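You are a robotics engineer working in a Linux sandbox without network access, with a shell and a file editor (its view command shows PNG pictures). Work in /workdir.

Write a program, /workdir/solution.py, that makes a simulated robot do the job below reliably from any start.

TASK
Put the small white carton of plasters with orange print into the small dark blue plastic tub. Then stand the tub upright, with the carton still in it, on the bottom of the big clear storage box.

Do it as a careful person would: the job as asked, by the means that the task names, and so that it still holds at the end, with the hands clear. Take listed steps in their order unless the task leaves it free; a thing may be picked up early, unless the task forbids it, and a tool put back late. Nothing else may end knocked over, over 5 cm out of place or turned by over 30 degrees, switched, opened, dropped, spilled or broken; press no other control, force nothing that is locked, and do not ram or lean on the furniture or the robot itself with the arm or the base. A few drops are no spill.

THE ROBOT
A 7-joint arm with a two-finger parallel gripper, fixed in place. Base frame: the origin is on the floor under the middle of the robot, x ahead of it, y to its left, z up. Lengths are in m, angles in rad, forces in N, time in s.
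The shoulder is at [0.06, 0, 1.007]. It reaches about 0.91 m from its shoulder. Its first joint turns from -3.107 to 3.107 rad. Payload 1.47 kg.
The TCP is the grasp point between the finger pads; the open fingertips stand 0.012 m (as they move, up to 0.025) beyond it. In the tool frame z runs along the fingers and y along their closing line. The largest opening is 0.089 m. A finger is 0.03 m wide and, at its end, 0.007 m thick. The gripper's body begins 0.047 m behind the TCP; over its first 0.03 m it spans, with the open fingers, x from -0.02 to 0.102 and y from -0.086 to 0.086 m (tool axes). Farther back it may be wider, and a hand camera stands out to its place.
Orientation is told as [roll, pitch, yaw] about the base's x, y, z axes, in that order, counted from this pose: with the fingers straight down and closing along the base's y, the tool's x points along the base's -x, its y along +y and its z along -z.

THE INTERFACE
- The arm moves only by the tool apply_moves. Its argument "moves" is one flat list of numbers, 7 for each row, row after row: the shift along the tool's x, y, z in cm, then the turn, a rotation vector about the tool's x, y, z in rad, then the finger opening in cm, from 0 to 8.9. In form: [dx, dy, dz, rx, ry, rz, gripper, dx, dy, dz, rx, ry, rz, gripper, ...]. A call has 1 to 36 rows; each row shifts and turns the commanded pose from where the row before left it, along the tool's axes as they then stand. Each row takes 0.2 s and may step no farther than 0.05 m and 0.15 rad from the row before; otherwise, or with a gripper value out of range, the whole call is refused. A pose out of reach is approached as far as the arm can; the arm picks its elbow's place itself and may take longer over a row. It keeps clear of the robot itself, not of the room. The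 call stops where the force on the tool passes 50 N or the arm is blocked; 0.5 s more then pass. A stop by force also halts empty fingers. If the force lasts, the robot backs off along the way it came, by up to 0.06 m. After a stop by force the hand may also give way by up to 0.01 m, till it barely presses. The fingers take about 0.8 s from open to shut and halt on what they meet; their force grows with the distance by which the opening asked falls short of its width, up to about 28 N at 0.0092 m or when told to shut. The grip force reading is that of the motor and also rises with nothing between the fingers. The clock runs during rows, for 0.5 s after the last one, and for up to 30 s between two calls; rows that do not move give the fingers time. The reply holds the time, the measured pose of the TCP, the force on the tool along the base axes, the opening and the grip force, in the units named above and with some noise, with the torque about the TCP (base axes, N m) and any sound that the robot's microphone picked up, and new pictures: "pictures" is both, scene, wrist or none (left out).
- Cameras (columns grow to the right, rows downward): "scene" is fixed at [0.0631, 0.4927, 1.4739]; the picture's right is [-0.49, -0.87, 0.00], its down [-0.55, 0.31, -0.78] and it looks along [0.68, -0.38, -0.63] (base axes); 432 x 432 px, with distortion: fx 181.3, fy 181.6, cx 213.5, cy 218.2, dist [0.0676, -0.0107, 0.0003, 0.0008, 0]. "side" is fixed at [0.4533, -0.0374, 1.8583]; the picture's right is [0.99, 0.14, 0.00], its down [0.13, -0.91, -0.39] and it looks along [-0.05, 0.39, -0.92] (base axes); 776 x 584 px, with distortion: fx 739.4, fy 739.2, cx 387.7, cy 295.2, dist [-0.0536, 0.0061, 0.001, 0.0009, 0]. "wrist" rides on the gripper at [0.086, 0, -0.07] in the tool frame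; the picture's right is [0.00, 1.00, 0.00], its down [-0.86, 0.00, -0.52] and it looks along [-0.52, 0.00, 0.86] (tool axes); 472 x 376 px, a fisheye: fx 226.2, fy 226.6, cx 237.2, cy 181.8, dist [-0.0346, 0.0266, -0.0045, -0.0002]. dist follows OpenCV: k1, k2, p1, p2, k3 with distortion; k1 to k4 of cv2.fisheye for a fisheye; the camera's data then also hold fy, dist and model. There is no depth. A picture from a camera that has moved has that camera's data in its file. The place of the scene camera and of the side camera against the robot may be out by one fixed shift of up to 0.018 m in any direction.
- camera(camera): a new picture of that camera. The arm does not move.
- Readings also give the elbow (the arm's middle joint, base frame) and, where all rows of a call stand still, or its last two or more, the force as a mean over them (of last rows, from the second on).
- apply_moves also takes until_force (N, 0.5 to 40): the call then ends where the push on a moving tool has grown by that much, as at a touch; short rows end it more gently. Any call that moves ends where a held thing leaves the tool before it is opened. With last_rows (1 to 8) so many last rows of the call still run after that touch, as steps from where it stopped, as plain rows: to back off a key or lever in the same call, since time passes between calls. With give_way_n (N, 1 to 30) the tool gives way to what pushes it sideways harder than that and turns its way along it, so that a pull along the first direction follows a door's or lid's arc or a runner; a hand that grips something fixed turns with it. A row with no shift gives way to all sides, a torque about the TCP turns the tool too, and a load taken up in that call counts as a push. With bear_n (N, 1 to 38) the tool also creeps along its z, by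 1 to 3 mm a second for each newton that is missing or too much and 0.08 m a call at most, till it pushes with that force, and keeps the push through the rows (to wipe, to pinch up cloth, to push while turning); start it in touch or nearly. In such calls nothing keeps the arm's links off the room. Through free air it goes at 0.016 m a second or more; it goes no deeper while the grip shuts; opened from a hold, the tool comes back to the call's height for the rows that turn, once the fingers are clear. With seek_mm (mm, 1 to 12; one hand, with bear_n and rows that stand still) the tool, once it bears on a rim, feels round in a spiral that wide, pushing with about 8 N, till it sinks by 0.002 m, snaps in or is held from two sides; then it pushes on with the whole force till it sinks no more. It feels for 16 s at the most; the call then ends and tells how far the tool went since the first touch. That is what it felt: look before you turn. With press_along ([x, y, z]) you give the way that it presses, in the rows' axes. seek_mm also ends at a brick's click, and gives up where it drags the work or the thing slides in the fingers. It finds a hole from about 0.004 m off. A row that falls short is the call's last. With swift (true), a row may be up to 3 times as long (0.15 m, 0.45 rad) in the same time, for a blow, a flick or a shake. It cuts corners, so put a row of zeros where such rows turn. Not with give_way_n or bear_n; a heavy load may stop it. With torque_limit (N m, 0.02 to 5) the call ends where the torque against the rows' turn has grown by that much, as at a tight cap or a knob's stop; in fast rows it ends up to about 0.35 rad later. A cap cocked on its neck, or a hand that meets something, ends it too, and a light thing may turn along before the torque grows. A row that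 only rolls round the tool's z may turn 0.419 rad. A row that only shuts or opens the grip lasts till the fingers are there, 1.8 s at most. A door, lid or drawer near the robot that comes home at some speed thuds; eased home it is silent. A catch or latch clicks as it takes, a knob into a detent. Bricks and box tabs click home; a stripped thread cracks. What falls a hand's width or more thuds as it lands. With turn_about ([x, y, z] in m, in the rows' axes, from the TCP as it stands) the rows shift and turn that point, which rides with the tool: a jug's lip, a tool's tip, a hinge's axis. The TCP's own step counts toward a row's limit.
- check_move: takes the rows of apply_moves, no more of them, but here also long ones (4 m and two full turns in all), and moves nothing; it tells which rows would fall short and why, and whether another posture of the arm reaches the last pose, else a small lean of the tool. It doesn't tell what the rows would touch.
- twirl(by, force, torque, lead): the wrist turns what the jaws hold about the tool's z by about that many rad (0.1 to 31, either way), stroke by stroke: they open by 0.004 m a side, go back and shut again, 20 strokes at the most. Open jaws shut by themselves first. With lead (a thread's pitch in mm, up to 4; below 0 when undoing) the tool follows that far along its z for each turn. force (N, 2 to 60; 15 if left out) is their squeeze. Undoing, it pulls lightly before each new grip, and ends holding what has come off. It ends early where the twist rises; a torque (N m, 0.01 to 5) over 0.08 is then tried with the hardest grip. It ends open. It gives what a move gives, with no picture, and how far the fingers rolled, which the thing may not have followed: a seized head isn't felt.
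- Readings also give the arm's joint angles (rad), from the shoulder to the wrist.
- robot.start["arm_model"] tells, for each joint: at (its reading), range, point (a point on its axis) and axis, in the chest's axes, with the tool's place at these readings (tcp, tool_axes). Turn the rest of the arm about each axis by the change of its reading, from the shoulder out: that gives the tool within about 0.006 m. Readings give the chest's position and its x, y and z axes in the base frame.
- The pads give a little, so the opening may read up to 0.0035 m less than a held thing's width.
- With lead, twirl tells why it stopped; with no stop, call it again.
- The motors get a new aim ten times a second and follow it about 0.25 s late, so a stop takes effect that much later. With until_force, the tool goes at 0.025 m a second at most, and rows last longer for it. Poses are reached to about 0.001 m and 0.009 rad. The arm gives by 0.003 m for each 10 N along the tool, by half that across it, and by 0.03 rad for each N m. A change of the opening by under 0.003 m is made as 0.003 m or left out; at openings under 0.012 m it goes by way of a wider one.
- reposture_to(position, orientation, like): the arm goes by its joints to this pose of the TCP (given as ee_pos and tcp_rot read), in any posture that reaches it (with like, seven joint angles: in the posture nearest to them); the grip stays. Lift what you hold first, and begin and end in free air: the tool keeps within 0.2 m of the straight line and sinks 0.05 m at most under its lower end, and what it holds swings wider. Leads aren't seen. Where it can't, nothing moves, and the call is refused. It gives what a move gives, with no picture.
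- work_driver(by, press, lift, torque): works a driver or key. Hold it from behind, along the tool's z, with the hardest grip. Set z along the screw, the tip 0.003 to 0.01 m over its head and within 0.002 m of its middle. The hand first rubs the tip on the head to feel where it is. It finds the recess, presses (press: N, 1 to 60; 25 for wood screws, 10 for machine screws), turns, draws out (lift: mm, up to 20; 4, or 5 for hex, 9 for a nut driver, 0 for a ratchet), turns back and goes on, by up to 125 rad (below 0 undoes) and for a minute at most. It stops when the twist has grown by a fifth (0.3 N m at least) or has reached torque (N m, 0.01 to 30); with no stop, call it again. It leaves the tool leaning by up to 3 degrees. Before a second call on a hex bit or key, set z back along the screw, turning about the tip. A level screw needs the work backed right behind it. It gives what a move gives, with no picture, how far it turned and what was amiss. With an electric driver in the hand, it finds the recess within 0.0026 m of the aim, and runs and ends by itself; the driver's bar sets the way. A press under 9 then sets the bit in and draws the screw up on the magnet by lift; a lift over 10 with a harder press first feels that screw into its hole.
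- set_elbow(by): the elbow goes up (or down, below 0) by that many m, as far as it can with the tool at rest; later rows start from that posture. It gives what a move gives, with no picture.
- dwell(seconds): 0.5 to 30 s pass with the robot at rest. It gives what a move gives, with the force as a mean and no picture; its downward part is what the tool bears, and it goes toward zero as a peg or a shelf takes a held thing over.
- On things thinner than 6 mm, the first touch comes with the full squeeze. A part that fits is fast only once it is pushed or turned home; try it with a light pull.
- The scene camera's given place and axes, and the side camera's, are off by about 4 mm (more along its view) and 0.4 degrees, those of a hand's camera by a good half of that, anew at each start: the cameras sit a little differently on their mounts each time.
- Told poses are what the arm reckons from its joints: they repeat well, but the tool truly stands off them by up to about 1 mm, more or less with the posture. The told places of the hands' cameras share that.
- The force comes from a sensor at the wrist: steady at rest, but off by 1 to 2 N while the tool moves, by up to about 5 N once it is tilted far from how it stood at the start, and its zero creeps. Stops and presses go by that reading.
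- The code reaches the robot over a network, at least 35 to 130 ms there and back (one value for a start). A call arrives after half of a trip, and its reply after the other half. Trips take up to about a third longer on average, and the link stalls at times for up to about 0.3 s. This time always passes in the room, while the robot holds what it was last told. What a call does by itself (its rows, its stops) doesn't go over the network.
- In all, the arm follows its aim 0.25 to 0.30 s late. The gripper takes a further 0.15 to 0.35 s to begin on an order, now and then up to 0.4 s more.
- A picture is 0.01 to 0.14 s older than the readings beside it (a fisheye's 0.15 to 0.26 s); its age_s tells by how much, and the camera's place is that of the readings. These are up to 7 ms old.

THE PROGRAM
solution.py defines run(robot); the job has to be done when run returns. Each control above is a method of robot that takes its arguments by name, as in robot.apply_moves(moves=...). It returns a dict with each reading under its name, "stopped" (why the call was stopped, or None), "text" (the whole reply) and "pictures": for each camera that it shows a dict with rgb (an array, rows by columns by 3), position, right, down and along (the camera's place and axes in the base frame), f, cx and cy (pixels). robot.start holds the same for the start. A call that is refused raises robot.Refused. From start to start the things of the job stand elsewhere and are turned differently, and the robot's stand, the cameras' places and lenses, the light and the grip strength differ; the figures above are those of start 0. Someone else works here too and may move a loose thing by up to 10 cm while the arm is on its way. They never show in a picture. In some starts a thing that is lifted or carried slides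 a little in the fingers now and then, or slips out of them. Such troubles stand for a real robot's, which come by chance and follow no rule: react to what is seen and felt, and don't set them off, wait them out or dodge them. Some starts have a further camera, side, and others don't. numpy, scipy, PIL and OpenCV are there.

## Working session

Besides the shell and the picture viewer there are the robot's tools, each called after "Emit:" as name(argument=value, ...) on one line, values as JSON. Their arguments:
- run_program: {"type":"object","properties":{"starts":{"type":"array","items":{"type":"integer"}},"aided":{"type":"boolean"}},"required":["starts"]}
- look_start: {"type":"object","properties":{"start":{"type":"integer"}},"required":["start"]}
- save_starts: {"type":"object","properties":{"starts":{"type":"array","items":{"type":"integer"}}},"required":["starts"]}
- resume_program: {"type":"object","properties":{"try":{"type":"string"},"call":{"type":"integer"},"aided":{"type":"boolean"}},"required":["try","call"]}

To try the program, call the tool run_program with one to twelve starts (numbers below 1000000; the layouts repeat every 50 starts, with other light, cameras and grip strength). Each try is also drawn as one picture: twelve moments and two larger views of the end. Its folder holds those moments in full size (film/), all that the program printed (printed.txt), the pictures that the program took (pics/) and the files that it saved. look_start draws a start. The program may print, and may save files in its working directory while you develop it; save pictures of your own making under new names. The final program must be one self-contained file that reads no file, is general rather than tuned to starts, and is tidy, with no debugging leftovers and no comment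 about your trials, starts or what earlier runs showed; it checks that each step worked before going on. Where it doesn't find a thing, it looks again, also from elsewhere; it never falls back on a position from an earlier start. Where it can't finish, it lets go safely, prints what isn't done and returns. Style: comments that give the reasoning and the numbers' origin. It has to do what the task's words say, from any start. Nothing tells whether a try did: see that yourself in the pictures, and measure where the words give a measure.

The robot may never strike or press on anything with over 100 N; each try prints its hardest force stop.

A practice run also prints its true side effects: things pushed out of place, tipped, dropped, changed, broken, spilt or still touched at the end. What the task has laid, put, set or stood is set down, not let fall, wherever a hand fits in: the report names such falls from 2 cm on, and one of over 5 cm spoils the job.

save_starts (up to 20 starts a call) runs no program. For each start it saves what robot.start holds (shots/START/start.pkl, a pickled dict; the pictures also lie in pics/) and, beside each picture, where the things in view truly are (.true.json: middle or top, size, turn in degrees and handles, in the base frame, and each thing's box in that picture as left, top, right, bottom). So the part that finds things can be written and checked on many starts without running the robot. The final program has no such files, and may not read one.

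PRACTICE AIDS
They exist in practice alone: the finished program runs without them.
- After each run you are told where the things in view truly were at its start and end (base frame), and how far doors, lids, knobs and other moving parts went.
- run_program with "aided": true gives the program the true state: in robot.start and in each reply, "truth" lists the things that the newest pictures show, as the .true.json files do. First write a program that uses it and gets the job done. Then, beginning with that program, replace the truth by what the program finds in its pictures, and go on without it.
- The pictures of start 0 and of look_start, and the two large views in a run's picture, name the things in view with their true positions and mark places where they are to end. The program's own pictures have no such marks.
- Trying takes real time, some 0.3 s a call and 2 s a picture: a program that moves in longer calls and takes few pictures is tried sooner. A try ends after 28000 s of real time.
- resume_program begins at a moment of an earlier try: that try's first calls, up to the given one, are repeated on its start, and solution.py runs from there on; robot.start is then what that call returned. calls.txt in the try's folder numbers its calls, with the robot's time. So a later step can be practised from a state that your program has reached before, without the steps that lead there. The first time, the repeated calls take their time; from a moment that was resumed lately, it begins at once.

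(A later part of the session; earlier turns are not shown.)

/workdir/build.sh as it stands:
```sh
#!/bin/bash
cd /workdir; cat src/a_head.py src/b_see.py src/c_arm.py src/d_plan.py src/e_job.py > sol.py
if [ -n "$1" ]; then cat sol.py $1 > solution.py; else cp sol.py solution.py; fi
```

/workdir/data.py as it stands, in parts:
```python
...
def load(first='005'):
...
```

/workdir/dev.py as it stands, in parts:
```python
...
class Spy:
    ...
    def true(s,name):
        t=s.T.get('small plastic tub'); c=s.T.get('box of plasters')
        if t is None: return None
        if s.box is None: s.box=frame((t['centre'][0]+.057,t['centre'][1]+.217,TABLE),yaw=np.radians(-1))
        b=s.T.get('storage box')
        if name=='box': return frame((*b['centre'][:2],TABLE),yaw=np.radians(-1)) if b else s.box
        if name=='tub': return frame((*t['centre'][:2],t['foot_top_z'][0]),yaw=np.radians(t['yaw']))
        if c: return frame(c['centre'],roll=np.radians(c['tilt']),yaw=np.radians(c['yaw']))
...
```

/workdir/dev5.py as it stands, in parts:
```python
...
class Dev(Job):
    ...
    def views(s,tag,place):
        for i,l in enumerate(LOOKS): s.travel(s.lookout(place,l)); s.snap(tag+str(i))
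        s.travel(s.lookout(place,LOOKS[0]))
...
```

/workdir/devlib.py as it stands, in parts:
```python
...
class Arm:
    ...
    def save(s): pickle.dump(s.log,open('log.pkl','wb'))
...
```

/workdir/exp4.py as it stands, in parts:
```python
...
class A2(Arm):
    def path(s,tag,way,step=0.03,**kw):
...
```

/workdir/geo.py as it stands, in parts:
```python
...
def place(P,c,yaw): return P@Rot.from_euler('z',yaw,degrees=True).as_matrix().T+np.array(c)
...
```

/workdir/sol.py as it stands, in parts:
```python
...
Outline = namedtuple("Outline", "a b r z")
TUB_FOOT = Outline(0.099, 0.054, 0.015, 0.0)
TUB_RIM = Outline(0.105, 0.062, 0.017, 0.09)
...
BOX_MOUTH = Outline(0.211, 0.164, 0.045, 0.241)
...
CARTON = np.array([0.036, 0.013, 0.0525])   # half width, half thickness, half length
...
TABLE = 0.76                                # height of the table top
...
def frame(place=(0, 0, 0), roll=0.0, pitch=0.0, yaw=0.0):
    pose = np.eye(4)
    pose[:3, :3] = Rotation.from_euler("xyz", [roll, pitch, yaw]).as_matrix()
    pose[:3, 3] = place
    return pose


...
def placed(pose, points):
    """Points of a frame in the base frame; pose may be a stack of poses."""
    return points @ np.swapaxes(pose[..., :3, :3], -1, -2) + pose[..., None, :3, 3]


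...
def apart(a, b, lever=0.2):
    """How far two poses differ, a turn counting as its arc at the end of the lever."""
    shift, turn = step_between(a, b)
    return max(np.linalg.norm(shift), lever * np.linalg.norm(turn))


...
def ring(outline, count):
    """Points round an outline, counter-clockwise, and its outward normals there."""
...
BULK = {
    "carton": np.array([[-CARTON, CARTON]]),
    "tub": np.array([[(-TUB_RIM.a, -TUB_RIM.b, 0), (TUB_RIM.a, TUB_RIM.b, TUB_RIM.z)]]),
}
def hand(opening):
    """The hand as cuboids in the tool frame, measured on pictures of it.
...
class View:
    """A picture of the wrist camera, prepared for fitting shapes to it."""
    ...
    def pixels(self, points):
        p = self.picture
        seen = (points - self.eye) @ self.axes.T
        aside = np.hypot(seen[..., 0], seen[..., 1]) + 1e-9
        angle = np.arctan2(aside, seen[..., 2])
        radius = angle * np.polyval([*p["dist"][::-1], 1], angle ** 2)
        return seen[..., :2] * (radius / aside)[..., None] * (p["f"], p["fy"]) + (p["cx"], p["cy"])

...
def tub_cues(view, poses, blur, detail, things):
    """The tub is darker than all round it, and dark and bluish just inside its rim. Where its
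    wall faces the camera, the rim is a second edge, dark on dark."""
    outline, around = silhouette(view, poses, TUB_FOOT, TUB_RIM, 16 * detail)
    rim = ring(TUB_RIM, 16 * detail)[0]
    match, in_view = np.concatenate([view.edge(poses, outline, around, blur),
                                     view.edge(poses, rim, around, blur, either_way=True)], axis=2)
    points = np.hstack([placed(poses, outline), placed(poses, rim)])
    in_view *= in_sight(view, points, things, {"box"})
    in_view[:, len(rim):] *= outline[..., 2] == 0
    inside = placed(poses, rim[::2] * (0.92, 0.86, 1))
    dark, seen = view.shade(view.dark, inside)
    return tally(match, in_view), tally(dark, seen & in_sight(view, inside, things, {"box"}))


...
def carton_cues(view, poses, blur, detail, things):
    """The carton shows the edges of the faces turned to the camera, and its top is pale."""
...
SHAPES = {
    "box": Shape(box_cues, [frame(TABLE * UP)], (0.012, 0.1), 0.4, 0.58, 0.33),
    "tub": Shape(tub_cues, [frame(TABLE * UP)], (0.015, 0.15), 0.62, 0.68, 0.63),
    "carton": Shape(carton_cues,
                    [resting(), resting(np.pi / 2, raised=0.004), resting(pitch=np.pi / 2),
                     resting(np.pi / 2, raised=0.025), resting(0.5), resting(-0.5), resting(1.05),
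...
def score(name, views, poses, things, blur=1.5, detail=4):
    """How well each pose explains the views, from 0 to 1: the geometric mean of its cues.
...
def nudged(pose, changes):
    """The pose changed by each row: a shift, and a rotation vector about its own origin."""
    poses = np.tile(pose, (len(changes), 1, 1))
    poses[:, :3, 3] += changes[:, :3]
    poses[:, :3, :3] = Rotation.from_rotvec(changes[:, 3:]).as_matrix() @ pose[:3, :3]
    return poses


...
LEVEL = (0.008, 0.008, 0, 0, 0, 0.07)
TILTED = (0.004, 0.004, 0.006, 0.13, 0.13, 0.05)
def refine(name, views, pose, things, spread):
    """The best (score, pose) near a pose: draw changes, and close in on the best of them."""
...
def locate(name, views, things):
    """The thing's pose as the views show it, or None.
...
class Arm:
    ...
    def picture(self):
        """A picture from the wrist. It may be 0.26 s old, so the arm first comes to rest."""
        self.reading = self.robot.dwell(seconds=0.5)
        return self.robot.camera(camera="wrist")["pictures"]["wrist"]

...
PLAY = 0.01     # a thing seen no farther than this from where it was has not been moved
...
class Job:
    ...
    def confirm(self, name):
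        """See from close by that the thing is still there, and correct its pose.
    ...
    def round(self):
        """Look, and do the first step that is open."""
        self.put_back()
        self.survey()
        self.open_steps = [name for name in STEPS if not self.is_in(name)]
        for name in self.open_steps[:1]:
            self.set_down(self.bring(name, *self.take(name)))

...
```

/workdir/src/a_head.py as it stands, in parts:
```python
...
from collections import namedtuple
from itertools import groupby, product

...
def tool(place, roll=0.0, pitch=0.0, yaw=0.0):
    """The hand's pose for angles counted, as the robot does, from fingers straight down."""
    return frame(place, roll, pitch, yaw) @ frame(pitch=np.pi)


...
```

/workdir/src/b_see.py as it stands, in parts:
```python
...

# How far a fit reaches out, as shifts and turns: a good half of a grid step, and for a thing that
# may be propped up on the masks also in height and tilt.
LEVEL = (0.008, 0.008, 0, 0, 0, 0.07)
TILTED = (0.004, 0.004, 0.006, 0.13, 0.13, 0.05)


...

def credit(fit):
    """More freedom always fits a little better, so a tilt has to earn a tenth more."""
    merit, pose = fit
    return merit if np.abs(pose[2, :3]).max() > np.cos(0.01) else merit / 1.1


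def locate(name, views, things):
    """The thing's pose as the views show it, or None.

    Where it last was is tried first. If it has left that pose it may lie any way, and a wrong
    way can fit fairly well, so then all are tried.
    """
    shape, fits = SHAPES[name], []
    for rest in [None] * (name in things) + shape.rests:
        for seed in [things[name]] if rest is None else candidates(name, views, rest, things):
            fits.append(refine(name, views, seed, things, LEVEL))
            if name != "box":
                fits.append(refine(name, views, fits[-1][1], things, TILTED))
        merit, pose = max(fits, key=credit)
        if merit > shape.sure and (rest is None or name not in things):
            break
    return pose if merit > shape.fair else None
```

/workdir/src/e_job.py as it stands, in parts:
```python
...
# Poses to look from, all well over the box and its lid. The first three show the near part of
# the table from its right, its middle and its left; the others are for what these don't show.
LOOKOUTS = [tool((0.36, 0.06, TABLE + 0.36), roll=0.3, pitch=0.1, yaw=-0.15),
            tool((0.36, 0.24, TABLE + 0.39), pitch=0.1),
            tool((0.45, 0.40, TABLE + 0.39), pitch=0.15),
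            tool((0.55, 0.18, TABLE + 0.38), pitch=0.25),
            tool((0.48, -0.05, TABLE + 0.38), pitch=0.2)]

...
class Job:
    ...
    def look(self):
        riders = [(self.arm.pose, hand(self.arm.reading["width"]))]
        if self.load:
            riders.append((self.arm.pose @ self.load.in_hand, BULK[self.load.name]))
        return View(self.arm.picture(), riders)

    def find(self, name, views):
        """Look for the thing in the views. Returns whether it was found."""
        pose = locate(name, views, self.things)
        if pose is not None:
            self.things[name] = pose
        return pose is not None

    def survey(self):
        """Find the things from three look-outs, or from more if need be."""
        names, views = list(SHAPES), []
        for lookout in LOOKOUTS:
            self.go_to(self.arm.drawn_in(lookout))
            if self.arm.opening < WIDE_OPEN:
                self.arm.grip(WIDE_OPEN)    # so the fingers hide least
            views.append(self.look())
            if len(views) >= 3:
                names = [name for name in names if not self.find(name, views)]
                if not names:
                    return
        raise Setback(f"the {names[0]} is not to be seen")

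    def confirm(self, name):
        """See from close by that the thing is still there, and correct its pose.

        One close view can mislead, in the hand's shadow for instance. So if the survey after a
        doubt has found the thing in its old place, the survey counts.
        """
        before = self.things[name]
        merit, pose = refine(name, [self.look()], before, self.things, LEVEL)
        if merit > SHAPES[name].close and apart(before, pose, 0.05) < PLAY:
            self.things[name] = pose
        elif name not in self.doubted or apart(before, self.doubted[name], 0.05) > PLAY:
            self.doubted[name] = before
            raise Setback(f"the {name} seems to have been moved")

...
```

View /workdir/runs/025_start16864/film.png

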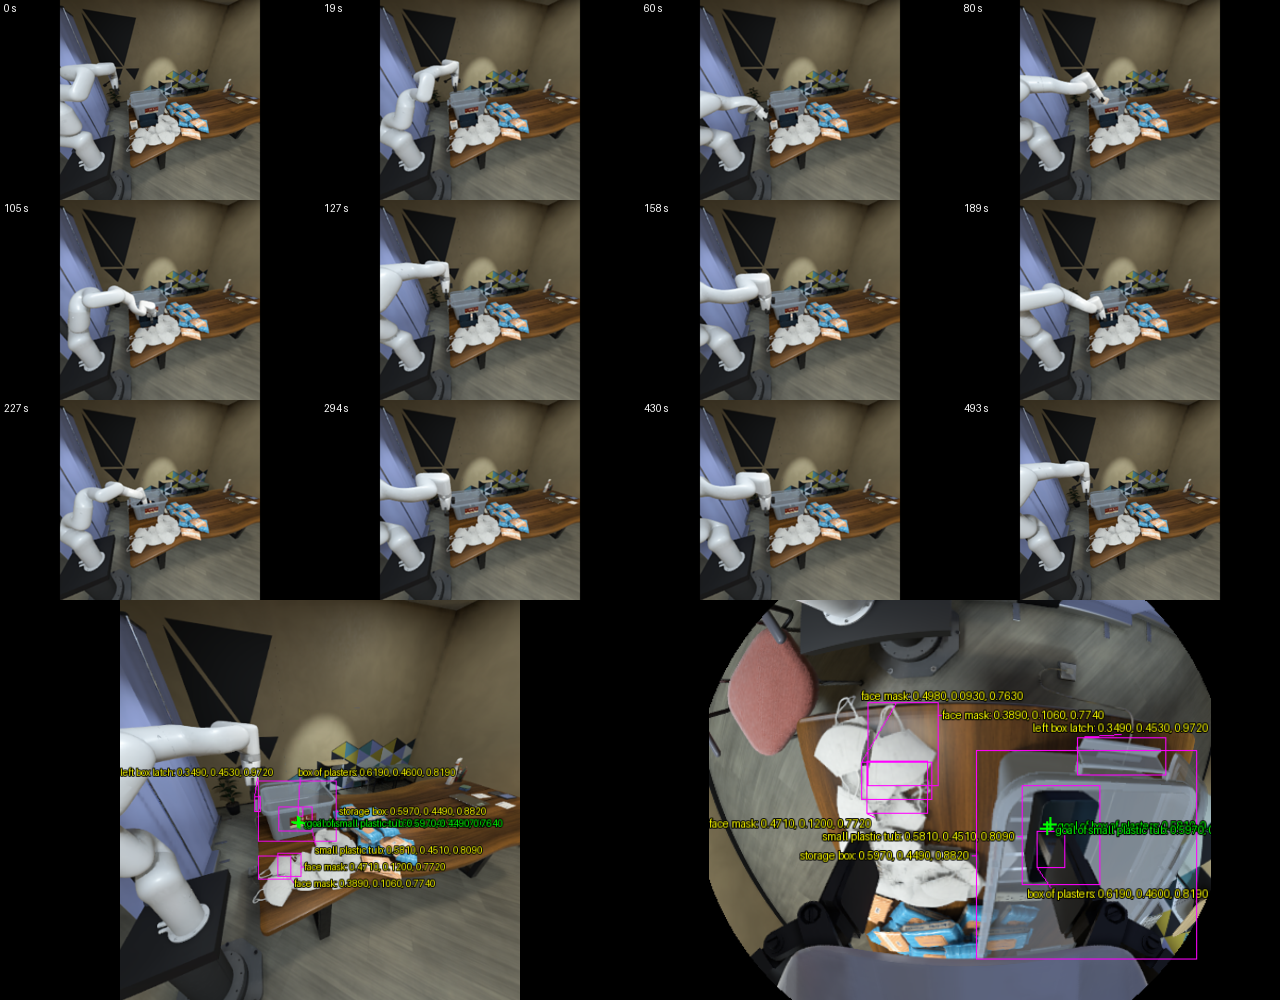

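```bash
cd /workdir && cat data.py | head -40; cat > rep.py <<'EOF'
import sys,json,glob,os; sys.path.insert(0,'/workdir')
from PIL import Image
from sol import *
def pics(run):
    d=glob.glob('/workdir/runs/0*_start%s'%run)[-1]; out=[]
    for f in sorted(glob.glob(d+'/pics/*_wrist.json')):
        p=json.load(open(f)); p['rgb']=np.array(Image.open(f[:-4]+'png').convert('RGB')); p['n']=os.path.basename(f)[:3]; out.append(p)
    p0=out[0]; CAM=np.eye(4); CAM[:3,:3]=np.array([[0,1,0],[-.857,0,-.515],[-.515,0,.857]]).T; CAM[:3,3]=(.086,0,-.07)
    for p in out:
        C=np.eye(4); C[:3,:3]=np.array([p['right'],p['down'],p['along']]).T; C[:3,3]=p['position']; p['hand']=C@np.linalg.inv(CAM)
    return out[1:]
def V(p,w=0.089): return View(p,[(p['hand'],hand(w))])
def fm(P): return 'None' if P is None else '%s %s'%(np.round(P[:3,3],3),np.round(np.degrees(Rotation.from_matrix(P[:3,:3]).as_euler('xyz'))))
def draw(v,things,scale=1):
    im=np.ascontiguousarray(v.picture['rgb']).copy(); im[~v.valid]=im[~v.valid]//2
    im=cv2.resize(im,None,fx=scale,fy=scale,interpolation=cv2.INTER_CUBIC)
    def poly(pts,col,closed=True): cv2.polylines(im,[np.rint((v.pixels(pts)+.5)*scale*8-4).astype(np.int32)],closed,col,1,cv2.LINE_AA,3)
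    for n,P in things:
        if P is None: continue
        if n=='carton':
            c=np.array(list(product((-1,1),repeat=3)))
            for a in c:
                for b in c:
                    if (a!=b).sum()==1 and tuple(a)<tuple(b): poly(placed(P,np.array([a,b])*CARTON),(255,0,0),False)
        elif n=='tub': poly(placed(P,ring(TUB_RIM,60)[0]),(0,255,0))
        else: poly(placed(P,ring(BOX_MOUTH,80)[0]),(255,255,0))
    return im
EOF
cat > v/t26.py <<'EOF'
import sys; sys.path.insert(0,'/workdir')
from rep import *
P=pics(16864); print([(i,p['n']) for i,p in enumerate(P)])
vs=[V(p) for p in P[14:17]]
W=dict(box=frame((.597,.449,TABLE),yaw=-.017),tub=frame((.581,.451,.764)),carton=frame((.619,.46,.819),yaw=np.radians(-96)))
for n in W:
    f=refine(n,vs,W[n],W,LEVEL); g=refine(n,vs,f[1],W,TILTED); print(n,'%.2f'%f[0],fm(f[1]),'%.2f'%g[0],fm(g[1]),[ '%.2f'%score(n,[v],f[1][None],W)[0] for v in vs])
    if n!='carton': W[n]=f[1]
t=sum(np.array(carton_cues(v,f[1][None],1.5,4,W)) for v in vs); print(t[...,0])
c=locate('carton',vs,W); print(fm(c),c is not None and score('carton',vs,c[None],W))
Image.fromarray(np.hstack([draw(v,[('carton',f[1]),('carton',c),('tub',W['tub'])]) for v in vs])).save('v/a.png')
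EOF
python v/t26.py
```

```text
import pickle,glob,numpy as np
from sol import *
def load(first='005'):
    D=[]
    for d in sorted(glob.glob('/workdir/runs/*')):
        n=d.split('/')[-1]
        if n<first: continue
        if glob.glob(d+'/pics.pkl'):
            for e in pickle.load(open(d+'/pics.pkl','rb')):
                if e['truth']: D.append(dict(run=n,tag=e['tag'],pic=e['pic'],T=e['truth'],w=e['reading']['width'],load=e.get('load')))
        elif glob.glob(d+'/log.pkl') and n>'005':
            T={}
            for tag,cam,o in pickle.load(open(d+'/log.pkl','rb')):
                T=dict(T); T.update({t['name']:t for t in o['truth'] if t['name']!='face mask' and 'centre' in t})
                w={'pre':.05,'entry':.026,'lifted':.026,'held':.026,'down':.026,'put':.038,'free':.038,'pre2':.035,'end':.02,'dropped':.06}.get(tag,.003 if tag in('held2','lifted2','raised','overbox','down2') else .089)
                if cam=='wrist': D.append(dict(run=n,tag=tag,pic=o['pictures']['wrist'],T=T,w=w))
    first={}
    for e in D:
        t=first.setdefault(e['run'],e['T']['small plastic tub']['centre']); e['box']=frame((t[0]+.057,t[1]+.217,TABLE),yaw=np.radians(-1))
    return D
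def toolpose(p):
    r,d,a=(np.array(p[k]) for k in('right','down','along')); s,c=0.5165,0.8563
    T=np.eye(4); x=-c*d-s*a; z=-s*d+c*a; T[:3,:3]=np.c_[x,r,z]; T[:3,3]=np.array(p['position'])-0.086*x+0.07*z; return T
def view(e): 
    if 'v' not in e: e['v']=View(e['pic'],[(toolpose(e['pic']),hand(e['w']))]+([(toolpose(e['pic'])@e['load'][1],BULK[e['load'][0]])] if e.get('load') else []))
    return e['v']
def true(e):
    t=e['T']['small plastic tub']; c=e['T']['box of plasters']
    return dict(box=e['box'],tub=frame((*t['centre'][:2],t['centre'][2]-0.0452),yaw=np.radians(t['yaw'])),carton=frame(c['centre'],np.radians(c['tilt']),0,np.radians(c['yaw'])))
def overlay(e,W,names=('box','tub','carton'),sc=2,edges=False,crop=None):
    v=view(e); im=(255*(e['pic']['rgb'][:,:,::-1]/255.)**0.7).astype(np.uint8); im=cv2.resize(im,None,fx=sc,fy=sc,interpolation=cv2.INTER_CUBIC)
    if edges:
        ys,xs=np.nonzero(v.edges); im[ys*sc+sc//2,xs*sc+sc//2]=(255,255,0)
    old=v.edge; A=[]
    def spy(P,a,b,blur,either_way=False):
        m,ok=old(P,a,b,blur,either_way)
        for q,x in zip(v.pixels(placed(P,a))[0],m[0]):
            q=(q+0.5)*sc-0.5; A.append(q); cv2.circle(im,(int(round(q[0])),int(round(q[1]))),2,(0,int(255*x),int(255*(1-x))),-1)
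        return m,ok
    v.edge=spy
[(0, '007'), (1, '011'), (2, '015'), (3, '025'), (4, '036'), (5, '050'), (6, '054'), (7, '057'), (8, '066'), (9, '071'), (10, '074'), (11, '078'), (12, '087'), (13, '097'), (14, '108'), (15, '112'), (16, '115'), (17, '119'), (18, '122'), (19, '125'), (20, '129'), (21, '132'), (22, '135'), (23, '139'), (24, '142'), (25, '145'), (26, '149'), (27, '152'), (28, '155'), (29, '158'), (30, '162'), (31, '165')]
box 0.58 [0.596 0.452 0.76 ] [ 0.  0. -0.] 0.62 [0.594 0.451 0.764] [-0.  0. -0.] ['0.00', '0.45', '0.54']
tub 0.81 [0.581 0.454 0.764] [ 0.  0. -0.] 0.85 [0.579 0.453 0.767] [ 1. -0.  0.] ['0.52', '0.78', '0.79']
carton 0.76 [0.62  0.462 0.819] [  0.   0. -96.] 0.81 [0.619 0.461 0.827] [  6.   0. -95.] ['0.58', '0.00', '0.75']
[[ 31.04401284  45.6        144.        ]
 [ 12.          12.          21.        ]]
[0.614 0.355 0.777] [90.  0. 90.] [0.76691577]
```

View /workdir/v/a.png

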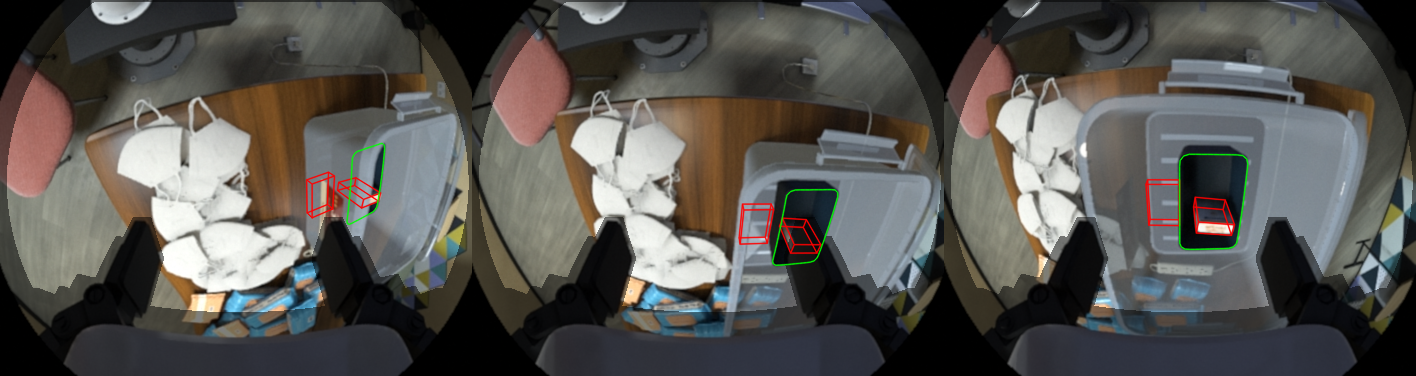

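```bash
cd /workdir && for s in 15713 18067 19120; do echo $s $(grep camera runs/025_start$s/calls.txt | awk '{printf "%s@%d ",$1,$2}'); done; cat > v/t27.py <<'EOF'
import sys; sys.path.insert(0,'/workdir')
from rep import *
ims=[]
for run,tx in((15713,.44),(16864,.54),(18067,.54)):
    P=pics(run); W=dict(box=frame((tx+.057,.449,TABLE),yaw=-.017),tub=frame((tx,.232,TABLE),yaw=np.radians(-4)))
    for k in(5,9):
        vs=[V(p) for p in P[k:k+3]]; T=dict(W)
        for n in('box','tub'): T[n]=locate(n,vs,T)
        v=V(P[k+3],0.035); f=refine('tub',[v],T['tub'],T,LEVEL); g=refine('tub',[v],f[1],T,TILTED)
        t=np.array(tub_cues(v,f[1][None],1.5,4,T))[...,0]
        print(run,k,'survey',fm(T['tub']),'%.2f'%score('tub',vs,T['tub'][None],T)[0],'close %.2f'%f[0],fm(f[1]),'moved %.0f'%(1000*apart(T['tub'],f[1],.05)),'tilted %.2f'%g[0],np.round(t).tolist())
        if k==5: ims.append(draw(v,[('tub',f[1])]))
Image.fromarray(np.hstack(ims)).save('v/a.png')
EOF
python v/t27.py
```

```text
15713 5@7 8@12 11@17 18@59 25@87 35@127 38@131 41@136 48@157 52@164 55@170 58@174 65@196 73@220 83@258 86@263 89@268
18067 6@13 9@18 12@22 19@64 25@81 34@110 37@115 40@120 47@139 51@147 54@152 57@156 64@175 72@198 81@233 84@238 87@243
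19120 6@8 9@12 12@17 19@58 25@75 34@104 37@109 40@114 47@132 58@157 61@162 64@167 71@189 77@209 86@245 89@250 92@255
15713 5 survey [0.434 0.234 0.76 ] [ 0.  0. -4.] 0.78 close 0.58 [0.435 0.232 0.76 ] [ 0.  0. -4.] moved 2 tilted 0.69 [[34.0, 67.0, 128.0], [25.0, 28.0, 32.0]]
15713 9 survey [0.434 0.234 0.76 ] [ 0.  0. -4.] 0.79 close 0.60 [0.435 0.232 0.76 ] [ 0.  0. -4.] moved 3 tilted 0.69 [[35.0, 67.0, 128.0], [26.0, 28.0, 32.0]]
16864 5 survey [0.538 0.235 0.76 ] [ 0.  0. -4.] 0.76 close 0.62 [0.537 0.234 0.76 ] [ 0.  0. -5.] moved 1 tilted 0.67 [[45.0, 85.0, 128.0], [26.0, 28.0, 32.0]]
16864 9 survey [0.537 0.235 0.76 ] [ 0.  0. -4.] 0.76 close 0.63 [0.537 0.234 0.76 ] [ 0.  0. -6.] moved 2 tilted 0.67 [[46.0, 84.0, 128.0], [26.0, 28.0, 32.0]]
18067 5 survey [0.545 0.234 0.76 ] [ 0.  0. -4.] 0.76 close 0.63 [0.541 0.235 0.76 ] [ 0.  0. -4.] moved 4 tilted 0.71 [[43.0, 84.0, 128.0], [27.0, 27.0, 32.0]]
18067 9 survey [0.543 0.234 0.76 ] [ 0.  0. -4.] 0.73 close 0.65 [0.541 0.235 0.76 ] [ 0.  0. -5.] moved 3 tilted 0.73 [[45.0, 83.0, 128.0], [27.0, 27.0, 32.0]]
```

View /workdir/v/a.png

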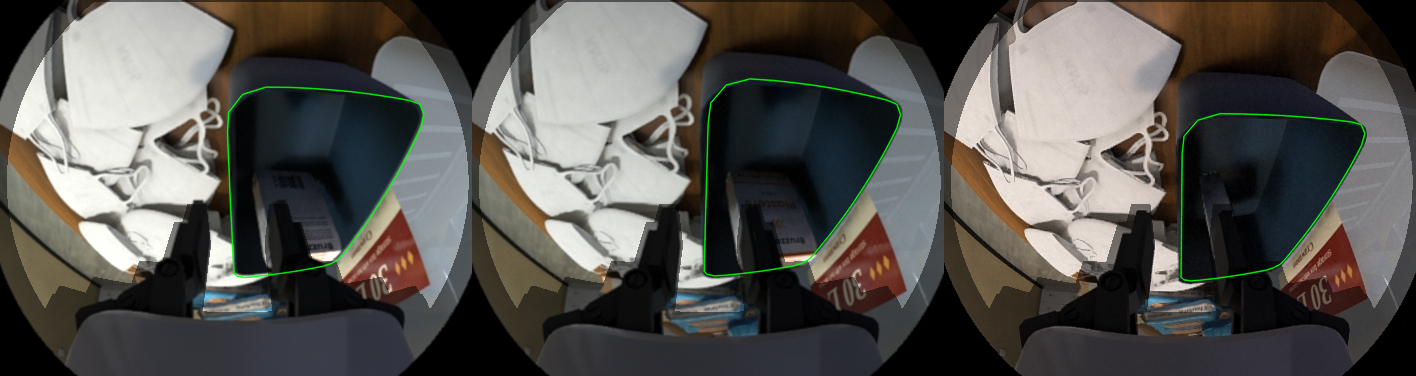

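View /workdir/runs/025_start19120/film.png

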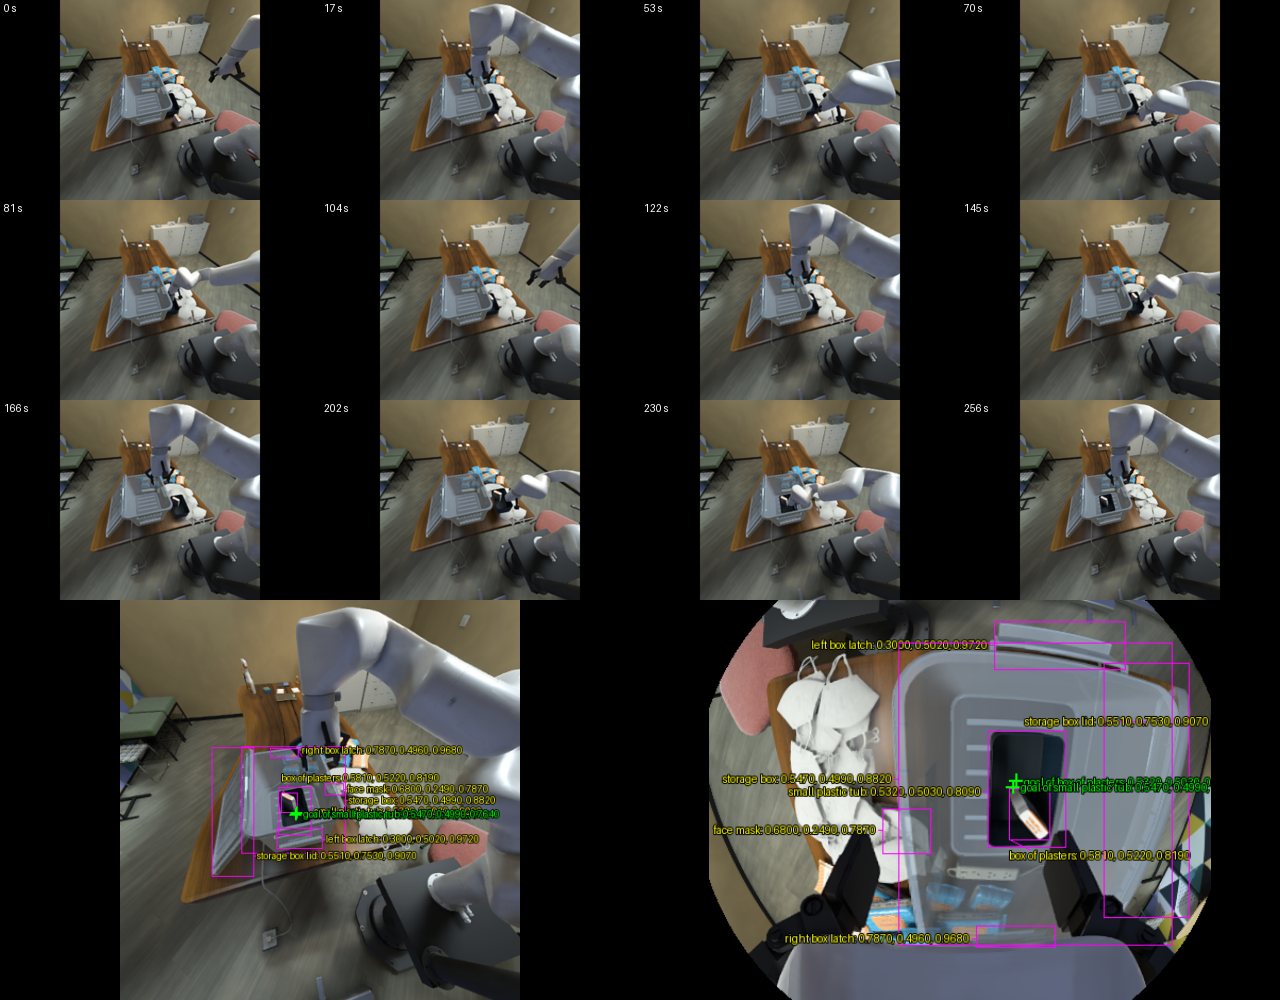

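```bash
cd /workdir && cat > v/t28.py <<'EOF'
# confirm(): true place against moved things, for some variants
import sys,re,pickle; sys.path.insert(0,'/workdir')
from rep import *
import sol
E=[]
for d in sorted(glob.glob('/workdir/runs/0*')):
    n=d.split('/')[-1]
    if n[:3] in('016','017','021','022') and os.path.exists(d+'/pics.pkl'):
        for e in pickle.load(open(d+'/pics.pkl','rb')):
            if e['tag'] in('near_tub0','carry_tub0') and 'things' in e:
                r=[(e['hand'],hand(e['reading']['width']))]+([(e['hand']@e['load'][1],BULK[e['load'][0]])] if e.get('load') else [])
                E.append((n,e['tag'],View(e['pic'],r),dict(e['things'])))
for run,tx in((15713,.44),(16864,.54),(18067,.54)):
    P=pics(run); T=dict(box=frame((tx+.057,.449,TABLE),yaw=-.017),tub=frame((tx,.232,TABLE),yaw=np.radians(-4)))
    vs=[V(p) for p in P[5:8]]
    for n in('box','tub'): T[n]=locate(n,vs,T)
    E.append((str(run),'near_tub0',V(P[8],0.035),T)); E.append((str(run),'near_tub0',V(P[12],0.035),T))
pickle.dump(E,open('v/E.pkl','wb'))
def A(v,b,T): return refine('tub',[v],b,T,LEVEL)
def B(v,b,T): return refine('tub',[v],b,T,(0.008,0.008,0.003,0,0,0.07))
def C(v,b,T):
    f=A(v,b,T); return refine('tub',[v],f[1],T,TILTED)[0],f[1]
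def D(v,b,T):
    f=A(v,b,T); return score('tub',[v],f[1][None],T,blur=3)[0],f[1]
rng=np.random.default_rng(1); neg=[[nudged(T['tub'],np.array([[r*np.cos(a),r*np.sin(a),0,0,0,rng.choice([0,rng.uniform(-.3,.3)])]]))[0] for r,a in zip(rng.uniform(.02,.1,6),[0,np.pi,*rng.uniform(0,6.3,4)])] for _,_,_,T in E]
for f in(A,B,C,D):
  for tag in('near_tub0','carry_tub0'):
    pos=[];ng=[];mv=[]
    for (n,t,v,T),bs in zip(E,neg):
        if t!=tag: continue
        m,p=f(v,T['tub'],T); pos.append(m); mv.append(apart(p,T['tub'],.05)*1000)
        for b in bs:
            m,p=f(v,b,T); ng.append(m if apart(p,b,.05)<PLAY else 0)
    print(f.__name__,tag,len(pos),'pos',np.round(np.sort(pos)[:7],2),'med %.2f'%np.median(pos),'neg',np.round(np.sort(ng)[-5:],2),'moved',np.round(np.sort(mv)[-3:]),flush=True)
EOF
time python v/t28.py
```

```text
A near_tub0 27 pos [0.58 0.6  0.62 0.63 0.63 0.63 0.64] med 0.66 neg [0.58 0.59 0.61 0.65 0.65] moved [ 4.  5. 10.]
A carry_tub0 16 pos [0.69 0.7  0.71 0.72 0.72 0.72 0.73] med 0.73 neg [0.   0.   0.18 0.42 0.42] moved [4. 4. 5.]
B near_tub0 27 pos [0.65 0.67 0.67 0.69 0.69 0.69 0.7 ] med 0.71 neg [0.59 0.59 0.6  0.64 0.67] moved [5. 7. 9.]
B carry_tub0 16 pos [0.73 0.74 0.74 0.75 0.75 0.75 0.76] med 0.76 neg [0.   0.   0.   0.   0.47] moved [5. 7. 8.]
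C near_tub0 27 pos [0.65 0.67 0.67 0.67 0.68 0.69 0.69] med 0.70 neg [0.62 0.66 0.66 0.66 0.69] moved [ 4.  5. 10.]
C carry_tub0 16 pos [0.72 0.76 0.76 0.77 0.77 0.77 0.77] med 0.78 neg [0.   0.   0.24 0.45 0.51] moved [4. 4. 5.]
D near_tub0 27 pos [0.67 0.69 0.7  0.72 0.73 0.73 0.74] med 0.75 neg [0.63 0.63 0.7  0.72 0.72] moved [ 4.  5. 10.]
D carry_tub0 16 pos [0.73 0.74 0.75 0.75 0.76 0.76 0.76] med 0.77 neg [0.   0.   0.24 0.45 0.46] moved [4. 4. 5.]
real	6m39.632s
user	6m29.725s
sys	0m10.024s
```

```bash
cd /workdir && cat > v/t29.py <<'EOF'
import sys,pickle; sys.path.insert(0,'/workdir')
from rep import *
import sol
E=pickle.load(open('v/E.pkl','rb'))
G=np.array([(x,y,0,0,0,w) for x in np.arange(-3,3.1,1)*.001 for y in np.arange(-3,3.1,1)*.001 for w in(-.012,0,.012)])
S=[(t,v,T,refine('tub',[v],T['tub'],T,LEVEL)[1]) for n,t,v,T in E if abs(T['tub'][2,2]-1)<1e-3][::2]
S=[(t,v,T,frame((*p[:2,3],TABLE),yaw=np.arctan2(p[1,0],p[0,0]))) for t,v,T,p in S]
def ev(q):
    sol.TUB_FOOT=Outline(*q[:3],0.0); sol.TUB_RIM=Outline(*q[3:])
    r=[(t,score('tub',[v],nudged(p,G),T).max()) for t,v,T,p in S]
    return np.mean([m for t,m in r]),[np.round(np.mean([m for t,m in r if t==k]),3) for k in('near_tub0','carry_tub0')]
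q=np.array([*TUB_FOOT[:3],*TUB_RIM]); best=ev(q); print(q,best)
for step in(.002,.002,.001):
    for i in(6,3,4,5,0,1,2):
        for s in(1,-1):
            w=q.copy(); w[i]+=s*step*(2 if i in(2,5) else 1); b=ev(w)
            if b[0]>best[0]+.001: q,best=w,b; break
    print(q,best,flush=True)
EOF
time python v/t29.py; python - <<'EOF'
import json,glob
f=glob.glob('/workdir/shots/0/**/*wrist*.true.json',recursive=True)[0]; j=json.load(open(f)); j=j if isinstance(j,list) else j.get('things')
print([{k:v for k,v in t.items() if k in('name','size','foot_top_z')} for t in j if 'tub' in t['name']])
EOF
```

```text
[0.099 0.054 0.015 0.105 0.062 0.017 0.09 ] (np.float64(0.6970602373356658), [np.float64(0.667), np.float64(0.73)])
[0.099 0.054 0.015 0.105 0.062 0.017 0.09 ] (np.float64(0.6970602373356658), [np.float64(0.667), np.float64(0.73)])
[0.099 0.054 0.015 0.105 0.062 0.017 0.09 ] (np.float64(0.6970602373356658), [np.float64(0.667), np.float64(0.73)])
[0.099 0.054 0.015 0.105 0.062 0.017 0.09 ] (np.float64(0.6970602373356658), [np.float64(0.667), np.float64(0.73)])
[{'name': 'small plastic tub', 'size': [0.215, 0.127, 0.091], 'foot_top_z': [0.76, 0.851]}]
real	0m45.331s
user	0m35.767s
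sys	0m9.670s
```

```bash
cd /workdir && cat > v/t30.py <<'EOF'
import sys,pickle; sys.path.insert(0,'/workdir')
from rep import *
import sol,inspect
E=pickle.load(open('v/E.pkl','rb'))
E=[e for e in E if abs(e[3]['tub'][2,2]-1)<1e-3]
for tag in('near_tub0','carry_tub0'):
    print(tag,[int(round(1000*(refine('tub',[v],T['tub'],T,(0.008,0.008,0.003,0,0,0.07))[1][2,3]-TABLE))) for n,t,v,T in E if t==tag])
exec(inspect.getsource(sol.tub_cues).replace('outline[..., 2] == 0','outline[..., 2] == TUB_FOOT.z'),sol.__dict__)
sol.SHAPES['tub']=sol.SHAPES['tub']._replace(cues=sol.tub_cues)
G=np.array([(x,y,0,0,0,w) for x in np.arange(-4,4.1,1)*.001 for y in np.arange(-3,3.1,1)*.001 for w in(-.012,0,.012)])
S=[(t,v,T,refine('tub',[v],T['tub'],T,LEVEL)[1]) for n,t,v,T in E][::2]
S=[(t,v,T,frame((*p[:2,3],TABLE),yaw=np.arctan2(p[1,0],p[0,0]))) for t,v,T,p in S]
def ev(q):
    sol.TUB_FOOT=Outline(*q[:4]); sol.TUB_RIM=Outline(*q[4:])
    r=[(t,score('tub',[v],nudged(p,G),T).max()) for t,v,T,p in S]
    return round(np.mean([m for t,m in r]),3),[float(np.round(np.mean([m for t,m in r if t==k]),3)) for k in('near_tub0','carry_tub0')]
for q in([.099,.054,.015,.003,.105,.062,.017,.093],[.099,.054,.015,0,.1075,.0635,.017,.091]):
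  q=np.array(q); best=ev(q); print(q,best)
  for step in(.002,.001,.001):
    for i in(7,4,5,6,0,1,2,3):
        for s in(1,-1):
            w=q.copy(); w[i]+=s*step*(2 if i in(2,6) else 1); b=ev(w)
            if b[0]>best[0]+.001: q,best=w,b; break
  print(q,best,flush=True)
EOF
time python v/t30.py
```

```text
near_tub0 [3, 3, 2, -2, 1, -1, -3, 1, -1, 4, 2, 1, -2, 0, 3, 3, 2, 3, -2, -4, -3, 2, 3, 3, 2]
carry_tub0 [7, 3, 2, 2, 0, 2, -1, 3, 2, 3, -2, 2, 5, 2, 5, 0]
[0.099 0.054 0.015 0.003 0.105 0.062 0.017 0.093] (np.float64(0.687), [0.648, 0.73])
[0.099 0.054 0.015 0.003 0.106 0.062 0.017 0.092] (np.float64(0.699), [0.662, 0.74])
[0.099  0.054  0.015  0.     0.1075 0.0635 0.017  0.091 ] (np.float64(0.664), [0.629, 0.702])
[0.101  0.055  0.015  0.     0.1075 0.0635 0.017  0.088 ] (np.float64(0.694), [0.653, 0.738])
real	1m28.215s
user	1m25.803s
sys	0m2.452s
```

```bash
cd /workdir && cat > v/t31.py <<'EOF'
import sys,pickle; sys.path.insert(0,'/workdir')
from rep import *
from multiprocessing import Pool
cv2.setNumThreads(1)
def truth(e,name):
    T=e['truth']; t=T['small plastic tub']; c=T['box of plasters']; b=T.get('storage box')
    if name=='box': return b and frame((*b['centre'][:2],TABLE),yaw=np.radians(-1))
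    if name=='tub': return frame((*t['centre'][:2],TABLE),yaw=np.radians(t['yaw'])) if abs(t['centre'][2]-.805)<.002 else None
    return frame(c['centre'],yaw=np.radians(c['yaw'])) if abs(c['tilt'])<2 else None
SP=[LEVEL,(0.008,0.008,0.002,0,0,0.07)]
def one(d):
    out=[]; rng=np.random.default_rng(int(d.split('start')[1]))
    for e in pickle.load(open(d+'/pics.pkl','rb')):
        if e['tag'][:4] in('near','carr') and 'things' in e:
            name=e['tag'].split('_')[1][:-1]; X=truth(e,name)
            if X is None: continue
            r=[(e['hand'],hand(e['reading']['width']))]+([(e['hand']@e['load'][1],BULK[e['load'][0]])] if e.get('load') else [])
            v=View(e['pic'],r); T=dict(e['things']); b=T[name]
            if np.linalg.norm(b[:2,3]-X[:2,3])>.015: continue
            neg=[nudged(b,np.array([[r*np.cos(a),r*np.sin(a),0,0,0,rng.choice([0,rng.uniform(-.3,.3)])]]))[0] for r,a in zip(rng.uniform(.02,.1,3),[rng.choice([0,np.pi]),*rng.uniform(0,6.3,2)])]
            for k,sp in enumerate(SP):
                m,p=refine(name,[v],b,T,sp); ng=[]
                for q in neg:
                    mm,pp=refine(name,[v],q,T,sp); ng.append(mm if apart(pp,q,.05)<PLAY else 0)
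                out.append((e['tag'],k,m,(p-X)[:3,3]*1000,apart(p,b,.05)*1000,ng))
    return out
D=[d for d in sorted(glob.glob('/workdir/runs/0*')) if d.split('/')[-1][:3] in('015','016','017','018','021','022') and os.path.exists(d+'/pics.pkl')]
R=sum(Pool(2).map(one,D,1),[])
for tag in sorted({r[0] for r in R}):
    for k in range(len(SP)):
        r=[x for x in R if x[0]==tag and x[1]==k]; er=np.array([x[3] for x in r])
        print(tag,k,len(r),'pos',np.round(np.sort([x[2] for x in r])[:4],2),'neg',np.round(np.sort(sum([x[5] for x in r],[]))[-3:],2),'rms',np.round(np.sqrt((er**2).mean(0)),1),'max',np.round(np.abs(er).max(0)),'moved',np.round(np.sort([x[4] for x in r])[-3:]))
EOF
time OMP_NUM_THREADS=1 OPENBLAS_NUM_THREADS=1 python v/t31.py
```

```text
carry_box0 0 22 pos [0.39 0.4  0.4  0.41] neg [0.4  0.43 0.45] rms [2.6 2.4 0. ] max [5. 5. 0.] moved [3. 3. 3.]
carry_box0 1 22 pos [0.41 0.41 0.42 0.42] neg [0.38 0.42 0.46] rms [2.6 2.1 2.3] max [5. 4. 5.] moved [4. 5. 6.]
carry_tub0 0 20 pos [0.68 0.69 0.7  0.71] neg [0 0 0] rms [2.2 1.7 0.8] max [5. 4. 3.] moved [4. 5. 5.]
carry_tub0 1 20 pos [0.72 0.72 0.73 0.74] neg [0.   0.   0.28] rms [2.2 1.8 3. ] max [5. 4. 7.] moved [5. 7. 8.]
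near_carton0 0 24 pos [0.72 0.72 0.73 0.74] neg [0.  0.  0.3] rms [2.2 1.8 0.5] max [5. 3. 0.] moved [4. 5. 6.]
near_carton0 1 24 pos [0.73 0.73 0.77 0.77] neg [0.   0.36 0.55] rms [2.9 1.8 2.8] max [7. 4. 5.] moved [6. 6. 9.]
near_tub0 0 23 pos [0.63 0.65 0.65 0.66] neg [0.57 0.59 0.6 ] rms [4.1 1.5 1.1] max [14.  3.  4.] moved [ 3.  5. 10.]
near_tub0 1 23 pos [0.66 0.69 0.69 0.69] neg [0.48 0.54 0.59] rms [4.  1.5 2.2] max [13.  4.  4.] moved [ 6.  8. 10.]
real	1m28.562s
user	2m45.773s
sys	0m2.452s
```

```bash
cd /workdir && python - <<'EOF'
a=open('src/a_head.py').read(); b=open('src/b_see.py').read(); e=open('src/e_job.py').read()
def rep(s,old,new):
    assert s.count(old)==1,old
    return s.replace(old,new)
a=rep(a,'from itertools import groupby, product','from itertools import dropwhile, groupby, product')
b=rep(b,'''# How far a fit reaches out, as shifts and turns: a good half of a grid step, and for a thing that
# may be propped up on the masks also in height and tilt.
LEVEL = (0.008, 0.008, 0, 0, 0, 0.07)
TILTED = (0.004, 0.004, 0.006, 0.13, 0.13, 0.05)
''','''# How far a fit reaches out, as shifts and turns.
LEVEL = (0.008, 0.008, 0, 0, 0, 0.07)               # a good half of a grid step
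AFLOAT = (0.008, 0.008, 0.003, 0, 0, 0.07)          # also by the camera's own error in height
TILTED = (0.004, 0.004, 0.006, 0.13, 0.13, 0.05)    # for a thing propped up on the masks
''')
b=rep(b,b[b.index('def credit(fit):'):b.index('def locate(')],'''def strayed(name, pose, things):
    """Whether the pose lies farther from the thing's last place than a slide in the hand goes."""
    return name in things and np.linalg.norm((pose - things[name])[:3, 3]) > 0.02


def credit(name, fit, things):
    """More freedom always fits a little better, so a tilt has to earn a tenth more, and so has
    another place."""
    merit, pose = fit
    tilted = np.abs(pose[2, :3]).max() < np.cos(0.01)
    return merit / 1.1 ** sum([tilted, strayed(name, pose, things)])


''')
b=rep(b,'max(fits, key=credit)','max(fits, key=lambda fit: credit(name, fit, things))')
e=rep(e,'''# the table from its right, its middle and its left; the others are for what these don't show.
''','''# the table from its right, its middle and its left; the others look into the box from farther
# left, and down on the masks.
''')
e=rep(e,'''            tool((0.55, 0.18, TABLE + 0.38), pitch=0.25),
''','''            tool((0.38, 0.52, TABLE + 0.39), pitch=0.15),
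            tool((0.55, 0.18, TABLE + 0.38), pitch=0.25),
''')
e=rep(e,e[e.index('    def find(self'):e.index('    def survey(')],'''    def find(self, name, views):
        """Look for the thing in the views. Returns whether it was found.

        In few views, clutter or the box's ribs can pass for a half hidden thing. So it takes all
        the look-outs to believe that a thing has left its place.
        """
        pose = locate(name, views, self.things)
        if pose is None or (strayed(name, pose, self.things) and len(views) < len(LOOKOUTS)):
            return False
        self.things[name] = pose
        return True

''')
e=rep(e,'''"""Find the things from three look-outs, or from more if need be."""''','''"""Find the things, each after those that may hide it, from three look-outs or all."""''')
e=rep(e,'''            if len(views) >= 3:
                names = [name for name in names if not self.find(name, views)]
''','''            if len(views) in (3, len(LOOKOUTS)):
                names = list(dropwhile(lambda name: self.find(name, views), names))
''')
e=rep(e,'''        merit, pose = refine(name, [self.look()], before, self.things, LEVEL)
''','''        # The tub fills the view, so a few mm of error in the camera's height would spoil its fit.
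        merit, pose = refine(name, [self.look()], before, self.things,
                             AFLOAT if name == "tub" else LEVEL)
        pose[2, 3] = before[2, 3]
''')
open('src/a_head.py','w').write(a); open('src/b_see.py','w').write(b); open('src/e_job.py','w').write(e)
EOF
./build.sh; awk 'length>100{print FILENAME": "FNR}' solution.py
cat > v/t32.py <<'EOF'
# replay every later survey of the dev runs with the belief as it was
import sys,pickle,time; sys.path.insert(0,'/workdir')
from rep import *
from multiprocessing import Pool
cv2.setNumThreads(1)
def one(d):
    P=pickle.load(open(d+'/pics.pkl','rb')); out=[]
    for s in range(1,5):
        Q=[e for e in P if e['tag'].startswith('s%d_'%s) and 'things' in e][:3]
        if len(Q)<3: continue
        vs=[View(e['pic'],[(e['hand'],hand(0.089))]) for e in Q]; W=dict(Q[0]['things']); T=Q[-1]['truth']; line=''; odd=False
        for n,k in(('box',None),('tub','small plastic tub'),('carton','box of plasters')):
            p=locate(n,vs,W)
            if p is None: line+=' %s None'%n; odd=True; continue
            st=strayed(n,p,W); W[n]=p; m=score(n,vs,p[None],W)[0]
            er=0 if k is None else 1000*np.linalg.norm(placed(p,np.array([[0,0,.045 if n=='tub' else 0]]))[0]-T[k]['centre'])
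            line+=' %s %.2f e%.0f%s'%(n,m,er,' strayed' if st else ''); odd|=st or er>12 or (n=='carton' and m<.77)
        out.append((odd,d.split('/')[-1]+' s%d'%s+line))
    return out
D=[d for d in sorted(glob.glob('/workdir/runs/0*')) if d.split('/')[-1][:3] in('015','016','017','018','019','020','021','022') and os.path.exists(d+'/pics.pkl')]
R=sum(Pool(2).map(one,D,1),[]); print(len(R),'surveys')
for odd,l in R:
    if odd: print(l)
EOF
python v/t26.py | tail -1; time OMP_NUM_THREADS=1 OPENBLAS_NUM_THREADS=1 timeout 3000 python v/t32.py
```

```text
[0.62  0.462 0.819] [  0.   0. -96.] [0.76289088]
71 surveys
016_start206 s2 box 0.66 e0 tub 0.82 e6 carton 0.80 e13
017_start311 s2 box 0.59 e0 tub 0.86 e4 carton 0.84 e14
017_start317 s2 box 0.65 e0 tub 0.71 e3 strayed carton 0.86 e4 strayed
018_start355 s3 box 0.61 e0 tub 0.77 e5 carton 0.84 e14
018_start374 s1 box 0.64 e0 tub 0.78 e4 carton 0.84 e4 strayed
019_start405 s2 box 0.70 e0 tub 0.81 e2 strayed carton 0.77 e4 strayed
019_start405 s3 box 0.59 e0 tub 0.78 e3 carton 0.82 e23
019_start417 s2 box 0.64 e0 tub 0.78 e4 strayed carton 0.82 e7 strayed
019_start419 s2 box 0.68 e0 tub 0.73 e7 strayed carton 0.83 e7 strayed
019_start424 s2 box 0.66 e0 tub 0.81 e2 strayed carton 0.80 e2 strayed
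020_start455 s1 box 0.64 e0 tub 0.82 e5 carton 0.85 e4 strayed
020_start455 s2 box 0.66 e0 tub 0.79 e5 carton 0.84 e4 strayed
020_start463 s1 box 0.70 e0 tub 0.77 e3 carton 0.88 e4 strayed
020_start463 s2 box 0.69 e0 tub 0.78 e3 carton 0.77 e333
020_start467 s1 box 0.64 e0 tub 0.79 e7 carton 0.84 e7 strayed
022_start329 s2 box 0.67 e0 tub 0.84 e3 strayed carton 0.85 e3 strayed
real	6m21.192s
user	12m8.547s
sys	0m5.774s
```

```bash
cd /workdir && cp -r src bak/src_026 && cp dev6.py dev.py && echo "
DROP='tub'" >> dev.py && ./build.sh dev.py
```

```text
(no output)
```

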